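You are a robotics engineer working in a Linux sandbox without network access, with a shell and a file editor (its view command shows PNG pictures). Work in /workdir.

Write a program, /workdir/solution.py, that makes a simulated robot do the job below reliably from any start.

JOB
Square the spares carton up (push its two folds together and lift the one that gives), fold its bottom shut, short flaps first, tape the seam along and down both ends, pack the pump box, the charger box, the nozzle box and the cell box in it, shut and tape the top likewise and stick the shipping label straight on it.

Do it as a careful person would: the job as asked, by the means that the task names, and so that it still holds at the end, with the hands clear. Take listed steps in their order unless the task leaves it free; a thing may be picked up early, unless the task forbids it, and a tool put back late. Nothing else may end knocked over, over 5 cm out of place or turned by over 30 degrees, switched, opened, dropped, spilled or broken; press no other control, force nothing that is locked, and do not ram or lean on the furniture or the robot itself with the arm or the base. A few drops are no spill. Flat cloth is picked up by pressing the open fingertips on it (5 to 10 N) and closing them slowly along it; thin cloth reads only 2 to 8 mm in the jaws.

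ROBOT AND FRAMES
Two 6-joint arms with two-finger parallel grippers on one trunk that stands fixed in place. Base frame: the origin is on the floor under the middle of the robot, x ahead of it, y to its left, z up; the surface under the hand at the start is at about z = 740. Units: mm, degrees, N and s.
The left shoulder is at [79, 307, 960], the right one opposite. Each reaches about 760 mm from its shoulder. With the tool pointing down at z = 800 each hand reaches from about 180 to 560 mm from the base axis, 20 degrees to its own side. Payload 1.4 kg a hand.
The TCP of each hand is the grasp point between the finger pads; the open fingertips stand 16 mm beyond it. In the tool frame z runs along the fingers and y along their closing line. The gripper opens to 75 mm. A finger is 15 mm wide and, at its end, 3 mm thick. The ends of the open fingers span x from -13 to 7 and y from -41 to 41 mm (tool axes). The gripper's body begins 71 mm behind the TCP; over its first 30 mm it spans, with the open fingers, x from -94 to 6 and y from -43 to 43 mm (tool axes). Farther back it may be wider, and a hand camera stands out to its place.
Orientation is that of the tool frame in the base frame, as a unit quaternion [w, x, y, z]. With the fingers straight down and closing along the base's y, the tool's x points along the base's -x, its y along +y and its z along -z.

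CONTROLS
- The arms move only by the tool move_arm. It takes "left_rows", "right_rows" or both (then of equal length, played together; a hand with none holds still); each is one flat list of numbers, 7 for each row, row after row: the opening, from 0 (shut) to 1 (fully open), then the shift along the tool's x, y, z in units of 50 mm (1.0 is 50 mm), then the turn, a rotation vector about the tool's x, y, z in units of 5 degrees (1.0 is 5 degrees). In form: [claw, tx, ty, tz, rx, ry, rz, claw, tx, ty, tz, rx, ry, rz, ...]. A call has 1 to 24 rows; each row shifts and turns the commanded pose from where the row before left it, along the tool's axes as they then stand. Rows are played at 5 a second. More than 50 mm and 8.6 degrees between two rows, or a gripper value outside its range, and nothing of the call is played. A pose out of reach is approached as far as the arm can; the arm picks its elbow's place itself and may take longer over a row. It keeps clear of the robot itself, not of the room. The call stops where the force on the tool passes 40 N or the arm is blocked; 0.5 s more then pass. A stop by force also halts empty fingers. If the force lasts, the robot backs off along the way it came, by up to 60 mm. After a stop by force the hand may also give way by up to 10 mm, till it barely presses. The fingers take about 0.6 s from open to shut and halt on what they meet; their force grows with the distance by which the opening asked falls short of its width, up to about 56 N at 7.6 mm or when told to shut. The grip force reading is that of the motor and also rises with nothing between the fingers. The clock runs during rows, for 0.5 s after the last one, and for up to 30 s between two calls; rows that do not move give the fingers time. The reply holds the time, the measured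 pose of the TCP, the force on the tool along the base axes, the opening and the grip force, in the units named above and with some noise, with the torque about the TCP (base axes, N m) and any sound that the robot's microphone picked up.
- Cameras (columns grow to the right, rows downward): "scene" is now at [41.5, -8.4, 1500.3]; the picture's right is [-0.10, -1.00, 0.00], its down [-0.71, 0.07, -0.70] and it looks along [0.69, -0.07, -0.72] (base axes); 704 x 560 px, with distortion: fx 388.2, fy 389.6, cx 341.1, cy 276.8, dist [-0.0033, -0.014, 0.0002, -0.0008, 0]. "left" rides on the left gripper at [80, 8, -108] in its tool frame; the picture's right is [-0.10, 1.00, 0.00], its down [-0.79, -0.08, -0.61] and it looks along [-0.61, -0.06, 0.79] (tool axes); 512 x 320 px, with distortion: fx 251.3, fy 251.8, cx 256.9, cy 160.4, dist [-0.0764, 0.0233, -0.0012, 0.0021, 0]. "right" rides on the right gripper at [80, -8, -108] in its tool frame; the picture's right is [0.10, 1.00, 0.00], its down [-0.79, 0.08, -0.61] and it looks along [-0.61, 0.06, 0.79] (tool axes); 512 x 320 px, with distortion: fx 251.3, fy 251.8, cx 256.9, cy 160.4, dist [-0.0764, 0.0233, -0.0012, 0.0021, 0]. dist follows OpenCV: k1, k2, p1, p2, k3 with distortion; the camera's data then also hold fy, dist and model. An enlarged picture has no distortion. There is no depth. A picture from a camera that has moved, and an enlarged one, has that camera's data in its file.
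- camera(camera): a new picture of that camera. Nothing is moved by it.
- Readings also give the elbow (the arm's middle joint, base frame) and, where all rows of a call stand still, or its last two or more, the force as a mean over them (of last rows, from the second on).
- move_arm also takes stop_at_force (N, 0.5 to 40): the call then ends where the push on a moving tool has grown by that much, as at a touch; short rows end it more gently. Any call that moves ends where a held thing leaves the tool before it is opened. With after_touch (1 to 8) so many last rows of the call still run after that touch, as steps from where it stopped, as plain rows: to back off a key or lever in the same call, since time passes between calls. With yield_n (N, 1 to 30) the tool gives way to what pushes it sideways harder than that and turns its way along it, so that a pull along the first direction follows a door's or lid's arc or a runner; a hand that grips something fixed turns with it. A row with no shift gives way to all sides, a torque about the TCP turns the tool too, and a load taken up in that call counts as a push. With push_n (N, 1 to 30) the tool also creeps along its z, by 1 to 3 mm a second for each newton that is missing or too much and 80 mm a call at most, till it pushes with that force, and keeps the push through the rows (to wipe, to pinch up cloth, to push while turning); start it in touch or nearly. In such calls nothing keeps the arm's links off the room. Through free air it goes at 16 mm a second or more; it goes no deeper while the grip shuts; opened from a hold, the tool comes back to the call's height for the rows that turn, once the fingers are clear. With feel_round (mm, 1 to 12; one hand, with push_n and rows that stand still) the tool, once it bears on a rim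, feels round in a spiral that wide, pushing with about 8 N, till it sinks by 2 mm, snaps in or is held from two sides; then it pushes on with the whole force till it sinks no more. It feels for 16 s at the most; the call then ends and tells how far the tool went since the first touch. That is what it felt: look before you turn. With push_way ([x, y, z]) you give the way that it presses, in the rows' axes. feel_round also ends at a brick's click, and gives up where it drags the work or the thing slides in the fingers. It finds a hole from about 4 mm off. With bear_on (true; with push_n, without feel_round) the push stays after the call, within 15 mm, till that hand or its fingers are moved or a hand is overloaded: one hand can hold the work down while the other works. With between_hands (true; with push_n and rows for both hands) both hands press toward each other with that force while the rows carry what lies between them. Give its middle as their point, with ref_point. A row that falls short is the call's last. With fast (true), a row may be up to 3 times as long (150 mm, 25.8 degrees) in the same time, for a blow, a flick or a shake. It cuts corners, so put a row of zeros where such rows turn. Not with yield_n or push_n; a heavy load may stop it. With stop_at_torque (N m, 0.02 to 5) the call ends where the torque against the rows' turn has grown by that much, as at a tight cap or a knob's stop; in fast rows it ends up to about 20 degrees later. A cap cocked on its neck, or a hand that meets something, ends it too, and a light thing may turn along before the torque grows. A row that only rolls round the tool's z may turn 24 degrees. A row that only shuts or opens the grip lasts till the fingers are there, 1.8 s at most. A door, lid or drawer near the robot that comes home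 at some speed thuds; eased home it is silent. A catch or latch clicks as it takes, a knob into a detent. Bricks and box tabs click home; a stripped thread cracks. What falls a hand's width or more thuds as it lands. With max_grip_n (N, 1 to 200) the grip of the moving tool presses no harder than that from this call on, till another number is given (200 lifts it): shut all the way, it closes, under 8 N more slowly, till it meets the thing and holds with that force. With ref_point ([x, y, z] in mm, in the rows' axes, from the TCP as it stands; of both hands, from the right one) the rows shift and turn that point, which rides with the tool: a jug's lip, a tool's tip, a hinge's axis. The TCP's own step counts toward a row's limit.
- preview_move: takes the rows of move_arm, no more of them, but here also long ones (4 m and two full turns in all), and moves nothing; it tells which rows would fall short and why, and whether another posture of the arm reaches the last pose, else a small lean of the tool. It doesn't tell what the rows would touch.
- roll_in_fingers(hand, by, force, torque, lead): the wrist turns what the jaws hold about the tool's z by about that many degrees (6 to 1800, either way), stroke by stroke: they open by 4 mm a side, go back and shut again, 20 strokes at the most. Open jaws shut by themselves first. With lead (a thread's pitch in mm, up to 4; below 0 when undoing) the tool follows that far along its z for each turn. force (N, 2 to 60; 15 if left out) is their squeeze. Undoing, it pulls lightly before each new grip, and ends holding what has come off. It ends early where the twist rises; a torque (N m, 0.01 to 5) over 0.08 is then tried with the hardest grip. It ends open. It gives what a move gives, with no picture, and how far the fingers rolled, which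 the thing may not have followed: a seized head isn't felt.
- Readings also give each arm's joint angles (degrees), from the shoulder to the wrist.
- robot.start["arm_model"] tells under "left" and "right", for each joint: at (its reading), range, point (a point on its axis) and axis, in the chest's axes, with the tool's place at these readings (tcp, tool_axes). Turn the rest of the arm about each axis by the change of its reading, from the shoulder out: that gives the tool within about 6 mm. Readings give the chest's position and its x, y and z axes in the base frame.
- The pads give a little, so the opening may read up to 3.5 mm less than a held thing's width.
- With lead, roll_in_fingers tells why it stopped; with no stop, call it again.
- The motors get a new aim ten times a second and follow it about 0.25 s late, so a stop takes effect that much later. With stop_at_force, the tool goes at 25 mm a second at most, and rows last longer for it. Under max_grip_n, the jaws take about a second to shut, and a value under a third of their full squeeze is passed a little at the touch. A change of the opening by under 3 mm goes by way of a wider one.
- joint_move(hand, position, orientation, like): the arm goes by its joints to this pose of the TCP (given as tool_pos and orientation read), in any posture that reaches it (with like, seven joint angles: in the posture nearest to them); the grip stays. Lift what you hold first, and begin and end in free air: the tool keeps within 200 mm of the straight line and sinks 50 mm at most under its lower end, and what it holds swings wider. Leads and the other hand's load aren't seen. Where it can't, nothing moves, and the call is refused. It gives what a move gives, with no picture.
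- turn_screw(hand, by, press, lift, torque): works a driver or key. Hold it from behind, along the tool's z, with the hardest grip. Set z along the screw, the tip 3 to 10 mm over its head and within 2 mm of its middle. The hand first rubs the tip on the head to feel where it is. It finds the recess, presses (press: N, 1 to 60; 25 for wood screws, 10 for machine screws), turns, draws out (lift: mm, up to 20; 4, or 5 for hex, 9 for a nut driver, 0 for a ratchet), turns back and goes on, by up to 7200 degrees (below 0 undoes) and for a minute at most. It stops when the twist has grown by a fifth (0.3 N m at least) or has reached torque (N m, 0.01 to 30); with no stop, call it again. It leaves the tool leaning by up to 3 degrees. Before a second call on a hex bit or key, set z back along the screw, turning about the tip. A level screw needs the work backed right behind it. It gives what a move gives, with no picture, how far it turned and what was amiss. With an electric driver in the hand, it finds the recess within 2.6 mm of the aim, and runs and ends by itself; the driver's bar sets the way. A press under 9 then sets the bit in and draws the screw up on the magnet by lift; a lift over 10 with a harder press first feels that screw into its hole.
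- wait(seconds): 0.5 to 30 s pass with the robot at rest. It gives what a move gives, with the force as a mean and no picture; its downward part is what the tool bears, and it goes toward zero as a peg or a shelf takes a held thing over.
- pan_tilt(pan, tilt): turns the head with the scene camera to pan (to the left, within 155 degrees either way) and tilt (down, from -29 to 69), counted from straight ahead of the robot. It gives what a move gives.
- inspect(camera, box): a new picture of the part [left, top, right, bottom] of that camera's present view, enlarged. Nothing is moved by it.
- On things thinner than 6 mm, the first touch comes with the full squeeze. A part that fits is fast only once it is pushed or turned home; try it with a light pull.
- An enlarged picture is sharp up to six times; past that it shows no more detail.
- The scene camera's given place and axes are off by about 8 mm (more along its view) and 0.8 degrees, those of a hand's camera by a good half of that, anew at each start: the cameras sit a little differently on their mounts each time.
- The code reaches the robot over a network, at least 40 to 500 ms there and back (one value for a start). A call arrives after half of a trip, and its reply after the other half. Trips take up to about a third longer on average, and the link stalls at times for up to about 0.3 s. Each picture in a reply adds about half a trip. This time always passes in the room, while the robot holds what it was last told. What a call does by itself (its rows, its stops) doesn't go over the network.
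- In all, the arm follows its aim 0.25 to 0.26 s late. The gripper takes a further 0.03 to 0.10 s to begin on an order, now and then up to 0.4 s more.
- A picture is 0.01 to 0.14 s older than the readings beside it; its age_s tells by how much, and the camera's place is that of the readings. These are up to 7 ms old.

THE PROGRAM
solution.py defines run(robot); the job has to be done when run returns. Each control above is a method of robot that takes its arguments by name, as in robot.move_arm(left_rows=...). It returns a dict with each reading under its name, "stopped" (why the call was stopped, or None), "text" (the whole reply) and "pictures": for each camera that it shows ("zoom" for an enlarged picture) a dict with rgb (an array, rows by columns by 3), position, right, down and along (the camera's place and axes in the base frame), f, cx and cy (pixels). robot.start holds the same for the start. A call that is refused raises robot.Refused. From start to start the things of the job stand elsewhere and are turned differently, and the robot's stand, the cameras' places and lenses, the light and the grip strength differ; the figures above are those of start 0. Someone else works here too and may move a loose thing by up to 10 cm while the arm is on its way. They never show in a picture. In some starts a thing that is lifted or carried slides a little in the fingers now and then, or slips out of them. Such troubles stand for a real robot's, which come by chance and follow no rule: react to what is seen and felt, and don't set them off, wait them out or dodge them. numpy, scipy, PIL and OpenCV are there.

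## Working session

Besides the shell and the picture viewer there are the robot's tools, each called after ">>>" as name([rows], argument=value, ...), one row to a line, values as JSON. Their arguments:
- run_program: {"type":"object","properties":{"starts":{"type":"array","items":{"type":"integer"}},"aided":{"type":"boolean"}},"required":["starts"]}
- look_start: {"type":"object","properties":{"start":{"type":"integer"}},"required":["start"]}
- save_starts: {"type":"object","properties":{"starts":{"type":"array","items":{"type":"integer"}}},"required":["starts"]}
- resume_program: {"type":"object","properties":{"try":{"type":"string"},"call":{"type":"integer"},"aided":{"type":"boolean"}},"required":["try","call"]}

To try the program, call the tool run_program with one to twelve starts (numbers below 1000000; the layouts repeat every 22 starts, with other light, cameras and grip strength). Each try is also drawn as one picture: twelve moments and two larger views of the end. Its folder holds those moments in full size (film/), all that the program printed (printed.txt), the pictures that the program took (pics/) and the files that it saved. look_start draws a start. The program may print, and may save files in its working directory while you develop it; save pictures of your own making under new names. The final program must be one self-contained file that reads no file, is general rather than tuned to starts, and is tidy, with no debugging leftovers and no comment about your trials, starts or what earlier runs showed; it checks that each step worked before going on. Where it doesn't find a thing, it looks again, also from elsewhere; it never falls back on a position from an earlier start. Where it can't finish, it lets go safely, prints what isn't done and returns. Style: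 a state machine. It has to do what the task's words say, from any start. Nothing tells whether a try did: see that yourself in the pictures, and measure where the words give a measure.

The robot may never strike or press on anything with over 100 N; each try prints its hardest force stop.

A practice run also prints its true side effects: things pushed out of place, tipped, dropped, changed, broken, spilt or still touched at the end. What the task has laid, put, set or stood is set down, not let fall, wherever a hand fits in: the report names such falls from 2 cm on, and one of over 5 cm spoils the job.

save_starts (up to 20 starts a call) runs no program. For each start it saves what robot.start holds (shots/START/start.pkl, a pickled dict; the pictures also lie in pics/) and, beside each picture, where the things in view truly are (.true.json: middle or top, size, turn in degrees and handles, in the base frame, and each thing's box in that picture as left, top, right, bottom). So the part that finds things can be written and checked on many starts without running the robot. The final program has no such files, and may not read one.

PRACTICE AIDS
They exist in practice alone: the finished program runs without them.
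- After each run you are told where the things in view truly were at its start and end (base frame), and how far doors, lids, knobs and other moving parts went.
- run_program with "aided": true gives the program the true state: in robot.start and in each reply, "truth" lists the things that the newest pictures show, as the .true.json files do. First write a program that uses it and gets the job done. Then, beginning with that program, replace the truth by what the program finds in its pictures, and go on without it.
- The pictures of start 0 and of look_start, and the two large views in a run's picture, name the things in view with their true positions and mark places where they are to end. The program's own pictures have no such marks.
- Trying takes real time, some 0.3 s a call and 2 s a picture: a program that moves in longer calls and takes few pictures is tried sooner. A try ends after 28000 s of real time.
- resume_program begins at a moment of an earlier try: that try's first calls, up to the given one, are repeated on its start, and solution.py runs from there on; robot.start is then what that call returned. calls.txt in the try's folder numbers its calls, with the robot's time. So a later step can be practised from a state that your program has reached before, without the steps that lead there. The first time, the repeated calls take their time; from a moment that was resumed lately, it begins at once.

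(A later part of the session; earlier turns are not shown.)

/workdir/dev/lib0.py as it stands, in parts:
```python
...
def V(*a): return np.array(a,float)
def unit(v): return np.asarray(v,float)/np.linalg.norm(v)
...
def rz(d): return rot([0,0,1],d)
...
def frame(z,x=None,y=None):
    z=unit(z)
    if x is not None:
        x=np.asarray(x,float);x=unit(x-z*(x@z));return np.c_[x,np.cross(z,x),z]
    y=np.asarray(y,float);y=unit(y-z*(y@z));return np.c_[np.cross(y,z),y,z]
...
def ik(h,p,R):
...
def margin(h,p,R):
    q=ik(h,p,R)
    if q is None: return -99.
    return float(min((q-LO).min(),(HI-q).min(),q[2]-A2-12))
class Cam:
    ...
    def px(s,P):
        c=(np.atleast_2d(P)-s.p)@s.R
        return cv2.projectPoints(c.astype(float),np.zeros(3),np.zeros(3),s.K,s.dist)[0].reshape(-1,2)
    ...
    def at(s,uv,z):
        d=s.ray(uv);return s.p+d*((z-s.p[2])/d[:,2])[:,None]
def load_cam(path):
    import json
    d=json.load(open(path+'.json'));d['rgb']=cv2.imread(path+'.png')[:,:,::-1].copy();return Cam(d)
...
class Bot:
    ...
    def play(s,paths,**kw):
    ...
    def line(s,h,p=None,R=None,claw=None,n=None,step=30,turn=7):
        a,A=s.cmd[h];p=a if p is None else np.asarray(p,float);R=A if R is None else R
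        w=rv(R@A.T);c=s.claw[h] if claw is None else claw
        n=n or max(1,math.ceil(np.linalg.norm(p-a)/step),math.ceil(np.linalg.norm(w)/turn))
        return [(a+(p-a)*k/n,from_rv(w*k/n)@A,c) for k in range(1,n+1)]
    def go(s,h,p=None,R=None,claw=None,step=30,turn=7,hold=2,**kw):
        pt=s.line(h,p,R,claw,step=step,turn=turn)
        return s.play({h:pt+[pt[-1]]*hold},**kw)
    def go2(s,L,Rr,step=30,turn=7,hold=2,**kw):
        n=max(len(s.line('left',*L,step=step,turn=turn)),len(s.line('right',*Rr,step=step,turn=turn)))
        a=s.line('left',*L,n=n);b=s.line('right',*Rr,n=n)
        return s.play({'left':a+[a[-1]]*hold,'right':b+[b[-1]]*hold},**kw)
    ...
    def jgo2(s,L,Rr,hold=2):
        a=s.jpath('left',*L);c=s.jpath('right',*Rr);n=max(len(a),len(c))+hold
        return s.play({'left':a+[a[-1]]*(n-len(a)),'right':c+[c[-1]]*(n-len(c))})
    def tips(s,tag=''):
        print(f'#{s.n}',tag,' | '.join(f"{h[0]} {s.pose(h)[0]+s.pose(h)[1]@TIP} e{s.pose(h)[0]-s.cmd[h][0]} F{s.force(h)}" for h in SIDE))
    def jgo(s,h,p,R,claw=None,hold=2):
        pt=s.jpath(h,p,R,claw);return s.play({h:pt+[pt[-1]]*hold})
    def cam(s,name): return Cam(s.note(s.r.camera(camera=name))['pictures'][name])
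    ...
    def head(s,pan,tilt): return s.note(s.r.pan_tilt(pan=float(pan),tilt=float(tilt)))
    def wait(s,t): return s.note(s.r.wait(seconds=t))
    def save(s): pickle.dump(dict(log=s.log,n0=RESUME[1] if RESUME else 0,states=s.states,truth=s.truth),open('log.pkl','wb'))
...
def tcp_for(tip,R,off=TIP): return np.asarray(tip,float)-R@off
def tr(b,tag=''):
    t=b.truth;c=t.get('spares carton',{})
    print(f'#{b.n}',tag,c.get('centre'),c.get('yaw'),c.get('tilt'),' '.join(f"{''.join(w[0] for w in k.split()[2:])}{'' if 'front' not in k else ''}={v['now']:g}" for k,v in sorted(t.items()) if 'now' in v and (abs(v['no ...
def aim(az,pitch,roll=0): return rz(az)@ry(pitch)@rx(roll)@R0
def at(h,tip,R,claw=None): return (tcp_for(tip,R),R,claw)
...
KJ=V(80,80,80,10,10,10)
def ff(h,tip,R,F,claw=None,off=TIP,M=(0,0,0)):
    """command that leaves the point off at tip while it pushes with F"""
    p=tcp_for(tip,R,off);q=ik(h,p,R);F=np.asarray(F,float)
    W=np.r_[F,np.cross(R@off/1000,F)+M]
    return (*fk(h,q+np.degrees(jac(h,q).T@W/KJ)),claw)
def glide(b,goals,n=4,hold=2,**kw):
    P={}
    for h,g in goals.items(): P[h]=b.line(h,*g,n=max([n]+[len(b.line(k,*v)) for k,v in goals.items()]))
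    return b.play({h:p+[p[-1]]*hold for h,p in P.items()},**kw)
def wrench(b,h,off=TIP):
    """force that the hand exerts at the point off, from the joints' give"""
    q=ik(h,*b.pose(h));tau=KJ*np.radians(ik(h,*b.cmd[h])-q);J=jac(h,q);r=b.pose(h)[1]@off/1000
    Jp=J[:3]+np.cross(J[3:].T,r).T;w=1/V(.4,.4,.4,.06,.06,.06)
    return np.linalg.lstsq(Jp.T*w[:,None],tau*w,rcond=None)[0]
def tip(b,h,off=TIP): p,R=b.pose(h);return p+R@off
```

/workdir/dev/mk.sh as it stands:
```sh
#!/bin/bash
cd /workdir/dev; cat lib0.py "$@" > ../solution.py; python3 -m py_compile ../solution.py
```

>>> resume_program(try="012_start18", call=14, aided=true)

```text
start 18: the program ran to its end; ended at 63 s after 18 calls; force stops 0; side effects: sp carton left is still touched; sp carton right is still touched; picture: runs/013_start18/film.png
truly, at the start (base frame, mm): spares carton middle [425.0, -50.0, 742.0], turned -90.0 degrees; pump box middle [311.0, 191.0, 757.0], turned 59.0 degrees; spares carton inside top [380.0, -50.0, 828.0], turned -90.0 degrees; charger box middle [534.0, 256.0, 757.0], turned 55.0 degrees; nozzle box middle [419.0, 256.0, 754.0], turned 120.0 degrees; cell box middle [472.0, 149.0, 751.0], turned -112.0 degrees; shipping label middle [665.0, 160.0, 815.0], turned -90.0 degrees; spares carton front bottom flap middle [331.0, -50.0, 742.0], turned to 0.0 degrees (shut 90.0, open 0.0); spares carton left bottom flap middle [335.0, -15.0, 749.0], turned to 0.0 degrees (shut 90.0, open 0.0); spares carton back bottom flap middle [331.0, -220.0, 752.0], turned to 0.0 degrees (shut 90.0, open 0.0); spares carton left wall middle [425.0, -15.0, 749.0], turned to 2.0 degrees (shut 90.0, open 0.0); spares carton back wall middle [425.0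, -220.0, 752.0], turned to 178.0 degrees (shut 90.0, open 0.0); spares carton front top flap middle [519.0, -50.0, 742.0], turned to 0.0 degrees (shut 90.0, open 0.0); spares carton left top flap middle [515.0, -15.0, 749.0], turned to 0.0 degrees (shut 90.0, open 0.0); spares carton back top flap middle [519.0, -220.0, 752.0], turned to 0.0 degrees (shut 90.0, open 0.0); folded teal t-shirt middle [307.0, 496.0, 769.0], turned -89.0 degrees
truly, at the end (base frame, mm): spares carton middle [402.0, -59.0, 742.0], turned -89.0 degrees; pump box middle [311.0, 191.0, 757.0], turned 59.0 degrees; spares carton inside top [357.0, -60.0, 828.0], turned -89.0 degrees; charger box middle [534.0, 256.0, 757.0], turned 55.0 degrees; nozzle box middle [419.0, 256.0, 754.0], turned 120.0 degrees; cell box middle [472.0, 149.0, 751.0], turned -112.0 degrees; shipping label middle [665.0, 160.0, 815.0], turned -90.0 degrees; spares carton left wall middle [400.0, -2.0, 801.0], turned to 40.9 degrees (shut 90.0, open 0.0); spares carton right wall middle [406.0, -244.0, 798.0], turned to 40.9 degrees (shut 90.0, open 0.0); spares carton left top flap middle [490.0, 0.0, 800.0], turned to 1.5 degrees (shut 90.0, open 0.0); spares carton back wall middle [405.0, -187.0, 857.0], turned to 139.1 degrees (shut 90.0, open 0.0); spares carton right bottom flap middle [316.0, -246.0, 798.0], turned to -0.1 degrees (shut 90.0, open 0.0); spares carton left bottom flap middle [310.0, -4.0, 801.0], turned to 0.1 degrees (shut 90.0, open 0.0); spares carton back top flap middle [499.0, -185.0, 857.0], turned to 0.1 degrees (shut 90.0, open 0.0); spares carton back bottom flap middle [311.0, -189.0, 857.0], turned to 0.0 degrees (shut 90.0, open 0.0); spares carton front bottom flap middle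 [308.0, -61.0, 742.0], turned to 1.0 degrees (shut 90.0, open 0.0)
truly, parts that move: spares carton front bottom flap turns from 90 (shut) to 0 (open) degrees: 0 at the start, 0 to 1 on the way, 1 at the end; spares carton left bottom flap turns from 90 (shut) to 0 (open) degrees: 0 at the start, 0 to 0.1 on the way, 0.1 at the end; spares carton back bottom flap turns from 90 (shut) to 0 (open) degrees: 0 at the start, 0 to 0 on the way, 0 at the end; spares carton left wall turns from 90 (shut) to 0 (open) degrees: 2 at the start, 2 to 88.4 on the way, 40.9 at the end; spares carton back wall turns from 90 (shut) to 0 (open) degrees: 178 at the start, 91.6 to 178 on the way, 139.1 at the end; spares carton front top flap turns from 90 (shut) to 0 (open) degrees: 0 at the start, 0 to 0.4 on the way, 0.4 at the end; spares carton left top flap turns from 90 (shut) to 0 (open) degrees: 0 at the start, 0 to 2.9 on the way, 1.5 at the end; spares carton back top flap turns from 90 (shut) to 0 (open) degrees: 0 at the start, 0 to 0.1 on the way, 0.1 at the end
15 22 [424.   61.5 743.1] [ 424.2 -330.5  786.2] [  0.1 -21.   -2.1] [-0.1 21.2 -2.3] #15  [424.0, -50.0, 742.0] -90.0 0 bw=163.9 lw=16.1 rw=16.1
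25 19.3 [424.   62.6 742.8] [ 424.8 -319.5  817.5] [  0.2 -18.3  -2.3] [ 0.5 19.2 -5. ] #16  [424.0, -51.0, 742.0] -90.0 0 bw=152.4 lw=27.6 rw=27.6
35 17.8 [412.1   3.8 768.4] [ 397.5 -245.4  850.9] [-0.5 -2.6  1.9] [0.1 2.2 0.6] #17  [405.0, -114.0, 788.0] -93.0 9 bw=108.7 lw=71.3 rw=71.3
45 0.0 [420.2  61.7 740.2] [ 423.5 -288.8  857.1] [ 0.3  1.3 -1.2] [ 0.  -0.5  1.3] #18  [401.0, -62.0, 745.0] -89.0 2 bw=131 lw=49 rw=49
55 0 [420.2  61.7 740.2] [ 425.  -269.9  874.8] [ 0.3  1.3 -1.2] [-0.3 -0.   1.3] #19  [403.0, -62.0, 748.0] -88.0 3 bw=125.4 lw=54.6 rw=54.6
65 0 [420.2  61.7 740.2] [ 425.2 -245.9  889.1] [ 0.3  1.3 -1.2] [-0.2  0.2  1.1] #20  [403.0, -62.0, 748.0] -88.0 3 bw=116.4 lw=63.6 rw=63.6
75 0 [420.2  61.7 740.2] [ 425.5 -219.9  899.7] [ 0.3  1.3 -1.2] [0.  0.8 0.6] #21  [404.0, -62.0, 752.0] -87.0 5 bw=109.2 lw=70.8 rw=70.8
85 0 [420.2  61.8 740.2] [ 424.6 -192.5  904.4] [ 0.3  1.3 -1.2] [0.2 1.1 0.4] #22  [404.0, -63.0, 755.0] -87.0 6 bw=99.1 lw=80.9 rw=80.9
95 0 [420.4  63.2 740.3] [ 423.6 -175.   900.8] [ 0.3  1.  -1.6] [ 0.8  4.  -0.2] #23  [404.0, -61.0, 753.0] -88.0 4 bw=91.6 fbf=1 ltf=2.9 lw=88.4 rw=88.4
85 1.4 [420.   62.2 740.2] [ 423.  -185.5  904.7] [ 0.3  0.2 -1.3] [-0.2  0.5  0.9] #25  [404.0, -60.0, 755.0] -88.0 6 bw=96.6 fbf=1 ltf=1.5 lw=83.4 rw=83.4
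75 0 [420.7  64.  740.3] [ 424.5 -216.9  900.3] [ 0.4  0.7 -1.9] [-0.   0.3  1. ] #26  [403.0, -60.0, 755.0] -88.0 6 bw=110.5 fbf=1 ltf=1.5 lw=69.5 rw=69.5
65 0 [420.7  64.  740.3] [ 424.4 -242.2  891.7] [ 0.4  0.7 -1.9] [0.  0.1 0.7] #27  [402.0, -60.0, 752.0] -88.0 5 bw=118.3 fbf=1 ltf=1.5 lw=61.7 rw=61.7
55 0 [420.7  64.  740.3] [ 424.1 -267.2  877.6] [ 0.4  0.7 -1.9] [0.2 0.3 0.6] #28  [402.0, -60.0, 746.0] -89.0 2 bw=123.1 fbf=1 ltf=1.5 lw=56.9 rw=56.9
45 0 [420.7  64.  740.3] [ 425.  -288.9  860.4] [ 0.4  0.7 -1.9] [0.1 0.4 0.2] #29  [402.0, -59.0, 742.0] -89.0 0 bw=129.6 fbf=1 ltf=1.5 lw=50.4 rw=50.4
35 0 [420.7  64.  740.3] [ 425.8 -308.4  838.4] [ 0.4  0.7 -1.9] [-0.1  0.5  0.1] #30  [402.0, -59.0, 742.0] -89.0 0 bw=139 fbf=1 ltf=1.5 lw=41 rw=41
#31  [402.0, -59.0, 742.0] -89.0 0 bw=139.1 fbf=1 ltf=1.5 lw=40.9 rw=40.9
```

```bash
cd /workdir/dev; cat > e2.py <<'EOF'
RL=frame([0.3,-0.45,-0.85],y=[0,1,0]);RR=frame([0.2,0.55,-0.85],y=[0,1,0])
def run(robot):
    b=Bot(robot)
    b.head(-12,58)
    X=425;yl=70;yr=-340;c=0.4;LO_=V(-1,-16,16)
    def R_(p,F=(0,0,0),R=RR): return ff('right',p,R,F,c,LO_)
    b.jgo2(at('left',[X,yl+15,860],RL,0),R_([X,yr-15,860]))
    b.go2(at('left',[X,yl+15,770],RL,0),R_([X,yr-15,770]))
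    b.go2(at('left',[X,yl+8,742],RL,0),R_([X,yr-15,746]),step=10)
    b.cam('scene')
    glide(b,{'left':ff('left',[X,yl+2,741],RL,[0,0,-10],0),'right':R_([X,yr+3,745],[0,6,0])});b.tips();tr(b)
    def arc(t,r=165): return V(X,yr+170-r*math.cos(math.radians(t)),744+r*math.sin(math.radians(t)))
    def step(t,F,Fl,n=5):
        a=arc(t);d=unit(V(X,yl,744)-a)
        glide(b,{'left':ff('left',[X,yl+2,741],RL,[0,-Fl,-10],0),'right':R_(a,F*d)},n=n,hold=3)
        f=wrench(b,'right',LO_);print(t,round(F,1),tip(b,'left'),tip(b,'right',LO_),wrench(b,'left'),f,end=' ');tr(b);return float(f@d)
    step(0,28,18,8);step(5,29,18);step(10,28,18);step(16,22,12);step(24,19,9);step(32,16,6);step(45,8,0);step(60,3,0)
    def rad(t,F): 
        r=V(0,math.cos(math.radians(t)),-math.sin(math.radians(t)));return R_(arc(t,160),F*r+V(0,-r[2],r[1])*0.8)
    b.play({'right':[rad(t,4) for t in (62,64,66,69,72,75,75)]});tr(b)
    b.go('left',*at('left',[X,yl+80,800],RL,0));tr(b)
    b.go('left',*at('left',[X-100,yl+200,950],RL,0));tr(b)
    for t0 in (75,90,105,120,135):
        b.play({'right':[rad(t0+k,4 if t0<100 else 2) for k in (3,6,9,12,15,15,15)]});print(tip(b,'right',LO_),wrench(b,'right',LO_),end='');tr(b)
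    b.cam('scene')
    for t0 in (150,135,120,105,90):
        b.play({'right':[R_(arc(t0-k,165 if t0>120 else 180)) for k in (3,6,9,12,15,15,15)]});tr(b)
    b.go('right',*R_([X,yr+100,980]));tr(b)
    b.wait(5);tr(b)
    b.cam('scene')
    b.save()
EOF
./mk.sh e2.py
```

```text
(no output)
```

>>> run_program(starts=[18], aided=true)

```text
start 18: the program ran to its end; ended at 61 s after 31 calls; force stops 1, the hardest at 40 N; side effects: none; picture: runs/014_start18/film.png
truly, at the start (base frame, mm): spares carton middle [425.0, -50.0, 742.0], turned -90.0 degrees; pump box middle [311.0, 191.0, 757.0], turned 59.0 degrees; spares carton inside top [380.0, -50.0, 828.0], turned -90.0 degrees; charger box middle [534.0, 256.0, 757.0], turned 55.0 degrees; nozzle box middle [419.0, 256.0, 754.0], turned 120.0 degrees; cell box middle [472.0, 149.0, 751.0], turned -112.0 degrees; shipping label middle [665.0, 160.0, 815.0], turned -90.0 degrees; spares carton front bottom flap middle [331.0, -50.0, 742.0], turned to 0.0 degrees (shut 90.0, open 0.0); spares carton left bottom flap middle [335.0, -15.0, 749.0], turned to 0.0 degrees (shut 90.0, open 0.0); spares carton back bottom flap middle [331.0, -220.0, 752.0], turned to 0.0 degrees (shut 90.0, open 0.0); spares carton left wall middle [425.0, -15.0, 749.0], turned to 2.0 degrees (shut 90.0, open 0.0); spares carton back wall middle [425.0, -220.0, 752.0], turned to 178.0 degrees (shut 90.0, open 0.0); spares carton front top flap middle [519.0, -50.0, 742.0], turned to 0.0 degrees (shut 90.0, open 0.0); spares carton left top flap middle [515.0, -15.0, 749.0], turned to 0.0 degrees (shut 90.0, open 0.0); spares carton back top flap middle [519.0, -220.0, 752.0], turned to 0.0 degrees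 (shut 90.0, open 0.0); folded teal t-shirt middle [307.0, 496.0, 769.0], turned -89.0 degrees
truly, at the end (base frame, mm): spares carton middle [422.0, 210.0, 742.0], turned -89.0 degrees; pump box middle [317.0, 346.0, 757.0], turned 1.0 degrees; spares carton inside top [377.0, 209.0, 828.0], turned -89.0 degrees; charger box middle [554.0, 378.0, 757.0], turned 44.0 degrees; nozzle box middle [407.0, 353.0, 754.0], turned -179.0 degrees; cell box middle [485.0, 361.0, 751.0], turned -90.0 degrees; shipping label middle [665.0, 160.0, 815.0], turned -90.0 degrees; spares carton left bottom flap middle [331.0, 246.0, 767.0], turned to 0.3 degrees (shut 90.0, open 0.0); spares carton left wall middle [421.0, 248.0, 767.0], turned to 14.7 degrees (shut 90.0, open 0.0); spares carton front bottom flap middle [328.0, 207.0, 742.0], turned to 0.6 degrees (shut 90.0, open 0.0); spares carton left top flap middle [511.0, 250.0, 767.0], turned to 0.7 degrees (shut 90.0, open 0.0); spares carton back bottom flap middle [332.0, 43.0, 789.0], turned to 0.0 degrees (shut 90.0, open 0.0); spares carton front top flap middle [515.0, 212.0, 742.0], turned to 0.1 degrees (shut 90.0, open 0.0); folded teal t-shirt middle [300.0, 524.0, 769.0], turned -83.0 degrees; spares carton back wall middle [425.0, 45.0, 789.0], turned to 165.3 degrees (shut 90.0, open 0.0); folded teal t-shirt middle [307.0, 518.0, 749.0], turned -86.0 degrees
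truly, parts that move: spares carton front bottom flap turns from 90 (shut) to 0 (open) degrees: 0 at the start, 0 to 2 on the way, 0.6 at the end; spares carton left bottom flap turns from 90 (shut) to 0 (open) degrees: 0 at the start, 0 to 0.3 on the way, 0.3 at the end; spares carton back bottom flap turns from 90 (shut) to 0 (open) degrees: 0 at the start, 0 to 0 on the way, 0 at the end; spares carton left wall turns from 90 (shut) to 0 (open) degrees: 2 at the start, 2 to 68.5 on the way, 14.7 at the end; spares carton back wall turns from 90 (shut) to 0 (open) degrees: 178 at the start, 111.5 to 178 on the way, 165.3 at the end; spares carton front top flap turns from 90 (shut) to 0 (open) degrees: 0 at the start, 0 to 0.1 on the way, 0.1 at the end; spares carton left top flap turns from 90 (shut) to 0 (open) degrees: 0 at the start, 0 to 1.2 on the way, 0.7 at the end; spares carton back top flap turns from 90 (shut) to 0 (open) degrees: 0 at the start, 0 to 0 on the way, -0 at the end
3.1 -3.2  0.9]
#6  [427.0, -38.0, 742.0] -90.0 0 bw=178 lw=2
0 28 [421.4  75.5 741.4] [ 418.6 -320.6  748.1] [  0.8 -19.5 -12.2] [ 0.3 25.8 -0.8] #7  [427.0, -38.0, 742.0] -90.0 0 bw=178 lw=2
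5 29 [421.5  75.6 741.4] [ 420.7 -319.4  760.7] [  0.8 -19.5 -12.2] [-0.4 26.3 -0.5] #8  [427.0, -38.0, 742.0] -90.0 0 bw=173.7 lw=6.3
10 28 [421.5  75.6 741.4] [ 421.7 -318.2  775.5] [  0.8 -19.5 -12.2] [-0.3 25.4 -1.7] #9  [428.0, -38.0, 742.0] -90.0 0 bw=168.6 lw=11.4
16 22 [421.3  77.6 740.7] [ 420.4 -315.8  793.1] [  1.  -13.9 -12.5] [-0.  19.7 -3. ] #10  [427.0, -38.0, 742.0] -90.0 0 bw=162.4 lw=17.6
24 19 [421.3  78.2 740.2] [ 420.5 -308.9  814.9] [  1.1 -11.1 -12.5] [ 0.1 16.9 -3.8] #11  [427.0, -38.0, 742.0] -90.0 0 bw=154.6 lw=25.4
  !! stopped stopped in row 5 (right hand): the force on the tool passed its limit at 40 N (the readings are from after the stop); the commanded pose is now the measured one
32 16 [424.5  83.5 740.7] [ 419.8 -305.9  824.2] [0. 0. 0.] [0. 0. 0.] #12  [427.0, -35.0, 752.0] -91.0 5 bw=161.2 lw=18.8
45 8 [423.1  83.8 739.2] [ 413.5 -257.   867.5] [  0.9  -3.3 -13. ] [ 0.2  0.8 -2.2] #13  [426.0, -36.0, 745.0] -91.0 2 bw=130.8 fbf=1.1 lw=49.2
60 3 [423.1  83.8 739.2] [ 415.5 -240.4  893.6] [  0.9  -3.2 -13. ] [ 1.3  0.2 -3.7] #14  [426.0, -36.0, 752.0] -91.0 5 bw=126.8 fbf=1.3 lw=53.2
#15  [426.0, -37.0, 747.0] -91.0 3 bw=111.5 fbf=2 lw=68.5
  !! stopped stopped in row 5 (right hand): the held thing left the tool; the commanded pose is now the measured one
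#16  [413.0, 16.0, 760.0] -88.0 9 bw=138.3 fbf=1.2 lw=41.7
#17  [413.0, 16.0, 760.0] -88.0 9 bw=138.5 fbf=1.2 lw=41.5
[ 414.  -171.7  901.3] [ 1.7  0.6 -4.7]#18  [411.0, 48.0, 761.0] -88.0 9 bw=138.7 fbf=1.2 lw=41.3
[ 413.5 -137.3  896.7] [ 2.   1.8 -6.3]#19  [407.0, 96.0, 759.0] -87.0 8 bw=142.3 fbf=1.2 ltf=1.1 lw=37.7
[417.3 -95.5 887.2] [ 2.   2.3 -6.1]#20  [410.0, 136.0, 753.0] -87.0 5 bw=138.3 fbf=1.2 ltf=1.1 lw=41.7
[416.5 -66.7 862.8] [ 2.4  3.5 -7.3]#21  [411.0, 165.0, 742.0] -87.0 0 bw=133.3 fbf=1.2 ltf=1.1 lw=46.7
[420.4 -45.7 833.5] [ 2.7  5.  -9.6]#22  [422.0, 209.0, 742.0] -89.0 0 bw=146.2 fbf=1.2 ltf=1.2 lw=33.8
#24  [422.0, 210.0, 742.0] -89.0 0 bw=165.3 lw=14.7
#25  [422.0, 210.0, 742.0] -89.0 0 bw=165.3 lw=14.7
#26  [422.0, 210.0, 742.0] -89.0 0 bw=165.3 lw=14.7
#27  [422.0, 210.0, 742.0] -89.0 0 bw=165.3 lw=14.7
#28  [422.0, 210.0, 742.0] -89.0 0 bw=165.3 lw=14.7
#29  [422.0, 210.0, 742.0] -89.0 0 bw=165.3 lw=14.7
#30  [422.0, 210.0, 742.0] -89.0 0 bw=165.3 lw=14.7
```

View /workdir/runs/014_start18/film.png

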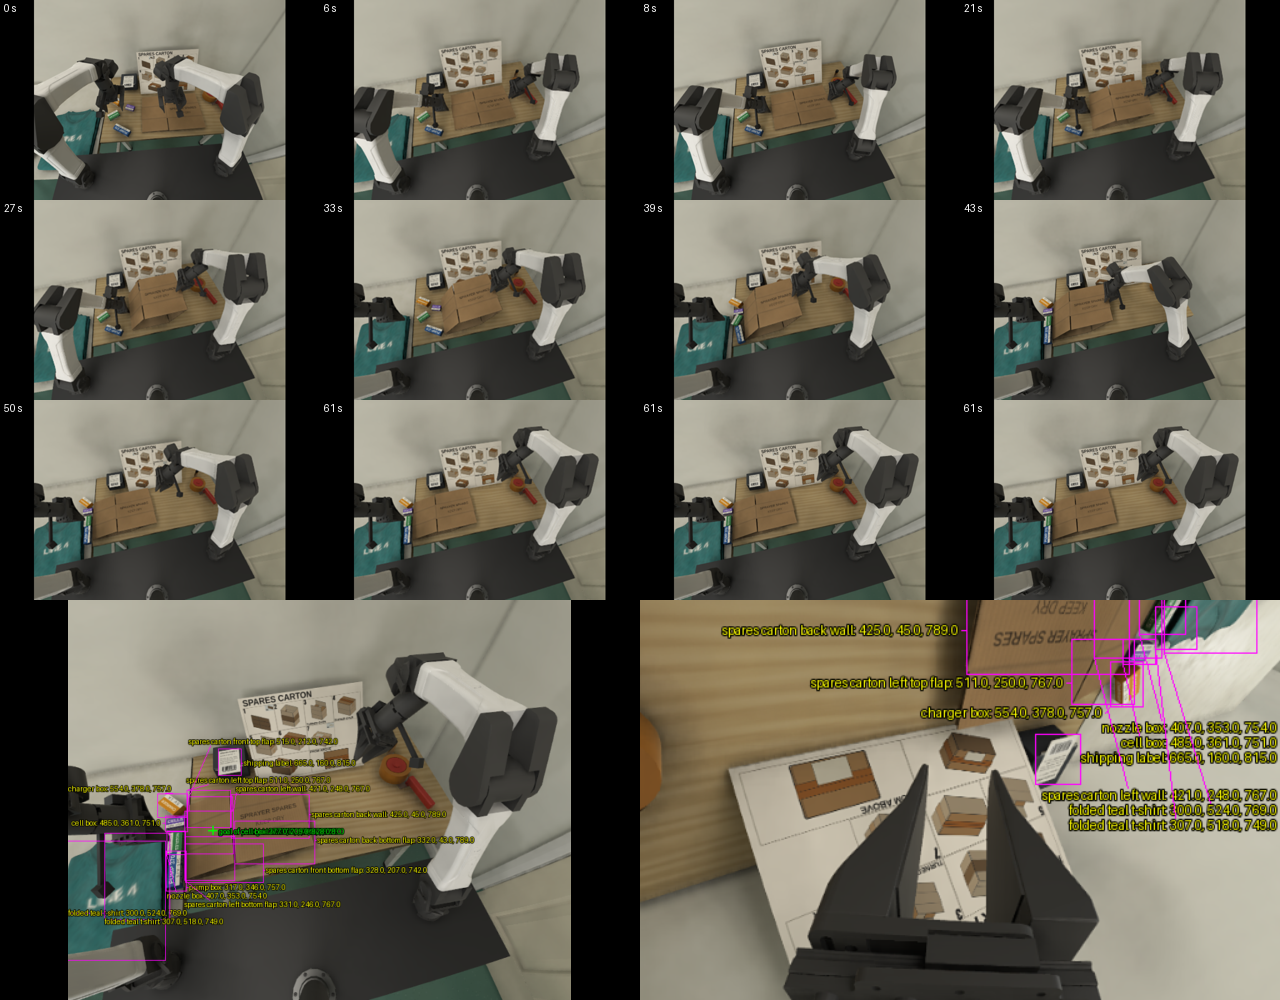

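```bash
cd /workdir/dev; python3 -c "
import pickle
L=pickle.load(open('../runs/014_start18/log.pkl','rb'))['log']
for i in (6,7,9,11,12,13,14,15,16): print(i,L[i]['t'],L[i]['right_grip_width'],L[i]['right_grasp_force'],L[i]['right_contact_force'],L[i]['right_tool_pos'],[l for l in L[i]['text'].split('\n') if 'sound' in l or 'heard' in l])"; pip list 2>/dev/null | head -30
```

```text
6 9.8 30.6 2.0 [-3.1, -3.2, 0.9] [415.5, -324.7, 768.6] []
7 12.6 32.3 10.9 [0.1, -25.4, -0.8] [413.3, -317.0, 769.8] []
9 17.0 32.0 9.9 [-0.3, -24.5, 1.2] [416.1, -314.6, 797.1] []
11 21.4 31.3 5.8 [0.5, -16.8, 3.4] [414.9, -305.0, 836.5] []
12 23.0 34.7 1.4 [-5.5, 0.7, 0.1] [414.4, -301.3, 845.7] []
13 25.2 31.3 7.9 [1.0, -3.2, 0.8] [408.9, -254.7, 889.6] []
14 27.3 31.3 7.9 [-0.8, -2.8, 0.7] [410.4, -237.0, 915.4] []
15 29.3 34.3 21.6 [-1.0, -4.4, 1.3] [408.2, -204.7, 921.8] []
16 30.8 30.3 0.3 [0.5, -0.9, 0.4] [409.5, -201.4, 921.0] []
```

```bash
cd /workdir/dev; cat > e2.py <<'EOF'
RESUME=('013_start18',23)
RL=frame([0.3,-0.45,-0.85],y=[0,1,0]);RR=frame([0.2,0.55,-0.85],y=[0,1,0])
def run(robot):
    b=Bot(robot)
    X=415;yl=61;yr=-349
    def arc(t,r=158): return V(X,yr+170-r*math.cos(math.radians(t)),744+r*math.sin(math.radians(t)))
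    def sweep(a,c): b.play({'right':[at('right',arc(t),RR,0) for t in list(np.linspace(a,c,int(abs(a-c)/4)+1))+[c]*3]});tr(b,c)
    sweep(90,20);b.wait(10);tr(b)
    sweep(20,90);b.wait(30);tr(b);sweep(90,20);b.wait(10);tr(b)
    sweep(20,70)
    b.go('left',*at('left',[X,yl+30,860],RL,0));tr(b)
    R=aim(-50,50,50)
    print(ik('left',tcp_for([320,-40,741],R),R))
    b.jgo('left',*at('left',[280,100,900],R,1));b.go('left',*at('left',[270,-10,790],R,1));b.cam('scene');tr(b)
    b.save()
EOF
./mk.sh e2.py
```

```text
(no output)
```

>>> resume_program(try="013_start18", call=23, aided=true)

```text
start 18: the program ran to its end; ended at 122 s after 11 calls; force stops 0; side effects: sp carton left bottom is still touched; sp carton right is still touched; picture: runs/015_start18/film.png
truly, at the start (base frame, mm): spares carton middle [425.0, -50.0, 742.0], turned -90.0 degrees; pump box middle [311.0, 191.0, 757.0], turned 59.0 degrees; spares carton inside top [380.0, -50.0, 828.0], turned -90.0 degrees; charger box middle [534.0, 256.0, 757.0], turned 55.0 degrees; nozzle box middle [419.0, 256.0, 754.0], turned 120.0 degrees; cell box middle [472.0, 149.0, 751.0], turned -112.0 degrees; shipping label middle [665.0, 160.0, 815.0], turned -90.0 degrees; spares carton front bottom flap middle [331.0, -50.0, 742.0], turned to 0.0 degrees (shut 90.0, open 0.0); spares carton left bottom flap middle [335.0, -15.0, 749.0], turned to 0.0 degrees (shut 90.0, open 0.0); spares carton back bottom flap middle [331.0, -220.0, 752.0], turned to 0.0 degrees (shut 90.0, open 0.0); spares carton left wall middle [425.0, -15.0, 749.0], turned to 2.0 degrees (shut 90.0, open 0.0); spares carton back wall middle [425.0, -220.0, 752.0], turned to 178.0 degrees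 (shut 90.0, open 0.0); spares carton front top flap middle [519.0, -50.0, 742.0], turned to 0.0 degrees (shut 90.0, open 0.0); spares carton left top flap middle [515.0, -15.0, 749.0], turned to 0.0 degrees (shut 90.0, open 0.0); spares carton back top flap middle [519.0, -220.0, 752.0], turned to 0.0 degrees (shut 90.0, open 0.0); folded teal t-shirt middle [307.0, 496.0, 769.0], turned -89.0 degrees
truly, at the end (base frame, mm): spares carton middle [404.0, -42.0, 754.0], turned -86.0 degrees; pump box middle [311.0, 191.0, 757.0], turned 59.0 degrees; spares carton inside top [359.0, -36.0, 841.0], turned -86.0 degrees; charger box middle [534.0, 256.0, 757.0], turned 55.0 degrees; nozzle box middle [419.0, 256.0, 754.0], turned 120.0 degrees; cell box middle [472.0, 149.0, 751.0], turned -112.0 degrees; shipping label middle [665.0, 160.0, 815.0], turned -90.0 degrees; spares carton left bottom flap middle [310.0, 20.0, 812.0], turned to 3.8 degrees (shut 90.0, open 0.0); spares carton right wall middle [416.0, -213.0, 835.0], turned to 47.4 degrees (shut 90.0, open 0.0); spares carton front bottom flap middle [310.0, -48.0, 754.0], turned to -0.8 degrees (shut 90.0, open 0.0); spares carton right top flap middle [505.0, -207.0, 835.0], turned to 0.7 degrees (shut 90.0, open 0.0); spares carton back wall middle [411.0, -143.0, 894.0], turned to 132.6 degrees (shut 90.0, open 0.0); spares carton right bottom flap middle [326.0, -219.0, 835.0], turned to -0.1 degrees (shut 90.0, open 0.0); spares carton left wall middle [400.0, 28.0, 813.0], turned to 47.4 degrees (shut 90.0, open 0.0); spares carton back top flap middle [505.0, -137.0, 894.0], turned to 0.1 degrees (shut 90.0, open 0.0); spares carton back bottom flap middle [318.0, -149.0, 894.0], turned to 0.0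 degrees (shut 90.0, open 0.0)
truly, parts that move: spares carton front bottom flap turns from 90 (shut) to 0 (open) degrees: 0 at the start, -0.8 to 1.1 on the way, -0.8 at the end; spares carton left bottom flap turns from 90 (shut) to 0 (open) degrees: 0 at the start, 0 to 3.8 on the way, 3.8 at the end; spares carton back bottom flap turns from 90 (shut) to 0 (open) degrees: 0 at the start, 0 to 0 on the way, 0 at the end; spares carton left wall turns from 90 (shut) to 0 (open) degrees: 2 at the start, 2 to 89.7 on the way, 47.4 at the end; spares carton back wall turns from 90 (shut) to 0 (open) degrees: 178 at the start, 90.3 to 178 on the way, 132.6 at the end; spares carton front top flap turns from 90 (shut) to 0 (open) degrees: 0 at the start, 0 to 0.4 on the way, 0.4 at the end; spares carton left top flap turns from 90 (shut) to 0 (open) degrees: 0 at the start, 0 to 2.9 on the way, 0.9 at the end; spares carton back top flap turns from 90 (shut) to 0 (open) degrees: 0 at the start, 0 to 0.1 on the way, 0.1 at the end
#24 20 [398.0, -58.0, 742.0] -90.0 0 bw=151.6 fbf=1 ltf=1 lw=28.4 rw=28.4
#25  [398.0, -58.0, 742.0] -90.0 0 bw=151.6 fbf=1 ltf=1 lw=28.4 rw=28.4
#26 90 [400.0, -61.0, 744.0] -89.0 1 bw=90.4 fbf=1 lw=89.6 rw=89.6
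#27  [400.0, -61.0, 744.0] -89.0 1 bw=90.3 fbf=1 lw=89.7 rw=89.7
#28 20 [397.0, -60.0, 742.0] -90.0 0 bw=145.5 fbf=1 lw=34.5 rw=34.5
#29  [397.0, -60.0, 742.0] -90.0 0 bw=145.5 fbf=1 lw=34.5 rw=34.5
#30 70 [398.0, -60.0, 743.0] -90.0 1 bw=110.5 fbf=1 lw=69.5 rw=69.5
#31  [397.0, -50.0, 746.0] -90.0 2 bw=115.4 fbf=1 lw=64.6 rw=64.6
[ 59.   34.4 131.1 -25.2  95.7 -43.1]
  !! ["left hand out of reach, approached as far as the arm can: row 6 (row 6: the arm would meet the robot's body; short by 14.0 mm and 0.0 degrees)"]
#34  [404.0, -42.0, 754.0] -86.0 6 bw=132.6 lbf=3.8 lw=47.4 rw=47.4
```

```bash
cd /workdir/dev
cat > t4.py <<'EOF'
from lib0 import *
def grasp(flip,a,s=-75):
    # tool in gun frame (origin = gun centre)
    z=V(math.sin(math.radians(a)),0,-math.cos(math.radians(a)));R=frame(z,y=[0,-1 if flip else 1,0]);return V(s,-17,0),R
ROLLER=V(141,-50,0)
def tool(flip,a,roller,sig,t):
    u=V(math.cos(math.radians(sig)),math.sin(math.radians(sig)),0);gx=-V(0,0,1)*math.cos(math.radians(t))-u*math.sin(math.radians(t));gy=-u*math.cos(math.radians(t))+V(0,0,1)*math.sin(math.radians(t))
    G=np.c_[gx,gy,np.cross(gx,gy)];p,R=grasp(flip,a);return roller+G@(p-ROLLER),G@R
for flip in (0,1):
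  for a in (-30,0,20,40,55):
    pk=[]
    for g,yaw in (((544,-656),10),((494,-456),10),((594,-506),10),((444,-556),10),((494,-456),-10),((494,-456),30)):
        p,R=grasp(flip,a);pk.append(round(margin('right',V(*g,769)+rz(yaw)@p,rz(yaw)@R)))
    print('flip',flip,'a',a,'pick',pk)
    for sig in (60,90,120,150):
        out=[]
        for C in ((430,-250),(380,-60),(300,-150),(480,-110)):
            u=V(math.cos(math.radians(sig)),math.sin(math.radians(sig)),0);m=[]
            for pts in (((-132,-45,10),(-132,12,10),(0,12,10),(170,12,10),(150,-50,10)),((0,12,45),(132,12,50),(132,-50,50))):
                m.append(round(min(margin('right',*tool(flip,a,V(*C,740+H+dz)+u*s,sig,t)) for H in (101,187) for s,dz,t in pts)))
            out.append(m)
        if max(max(m) for m in out)>0: print('    sig',sig,out)
EOF
python3 t4.py
```

```text
flip 0 a -30 pick [-99, -99, -99, -99, -99, -2]
flip 0 a 0 pick [-99, 40, -99, 39, 42, 38]
flip 0 a 20 pick [-99, 67, 37, 59, 62, 55]
flip 0 a 40 pick [33, 51, 62, 54, 41, 51]
flip 0 a 55 pick [41, 41, 52, 39, 28, 36]
flip 1 a -30 pick [-99, -32, -99, -18, -51, -12]
flip 1 a 0 pick [-99, -21, -22, -5, -46, 2]
    sig 60 [[9, 11], [-99, -99], [-99, -99], [-99, -99]]
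    sig 90 [[16, 25], [13, 10], [3, 7], [26, 19]]
    sig 120 [[10, 6], [21, 27], [8, 15], [32, 23]]
    sig 150 [[5, -32], [13, 7], [2, 2], [19, 3]]
flip 1 a 20 pick [-2, -16, -19, 1, -44, 8]
    sig 90 [[34, 17], [-99, -99], [19, -99], [-5, -99]]
    sig 120 [[29, 27], [39, 19], [27, 12], [54, 31]]
    sig 150 [[19, 0], [32, 29], [21, 15], [23, 21]]
flip 1 a 40 pick [-2, -16, -21, 3, -45, 12]
    sig 90 [[13, -99], [-99, -99], [-99, -99], [-99, -99]]
    sig 120 [[25, 25], [10, -99], [13, -99], [16, -99]]
    sig 150 [[-99, 19], [23, 27], [20, -2], [-99, 39]]
flip 1 a 55 pick [-7, -21, -27, 1, -48, 12]
    sig 150 [[-99, 13], [-99, -2], [3, -23], [-99, 29]]
```

```bash
cd /workdir/dev; cat >> lib0.py <<'EOF'
def ortho(c,z,x0=100,x1=950,y0=-850,y1=400,s=1.0):
    xs=np.arange(x1,x0,-s);ys=np.arange(y1,y0,-s);X,Y=np.meshgrid(xs,ys,indexing='ij')
    u=c.px(np.c_[X.ravel(),Y.ravel(),np.full(X.size,z)]).astype(np.float32).reshape(*X.shape,2)
    return cv2.remap(c.rgb,u[...,0],u[...,1],cv2.INTER_LINEAR)
EOF
python3 -c "
from lib0 import *
c=load_cam('../runs/010_start18/pics/026_scene');im=ortho(c,740)[:,:,::-1].copy()
for x in range(100,950,100): cv2.line(im,(0,950-x),(1250,950-x),(0,255,255),1);cv2.putText(im,str(x),(0,950-x),0,.5,(0,255,255))
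for y in range(-800,400,100): cv2.line(im,(400-y,0),(400-y,850),(0,255,255),1);cv2.putText(im,str(y),(400-y,15),0,.5,(0,255,255))
cv2.imwrite('/tmp/m.png',im)"
```

```text
(no output)
```

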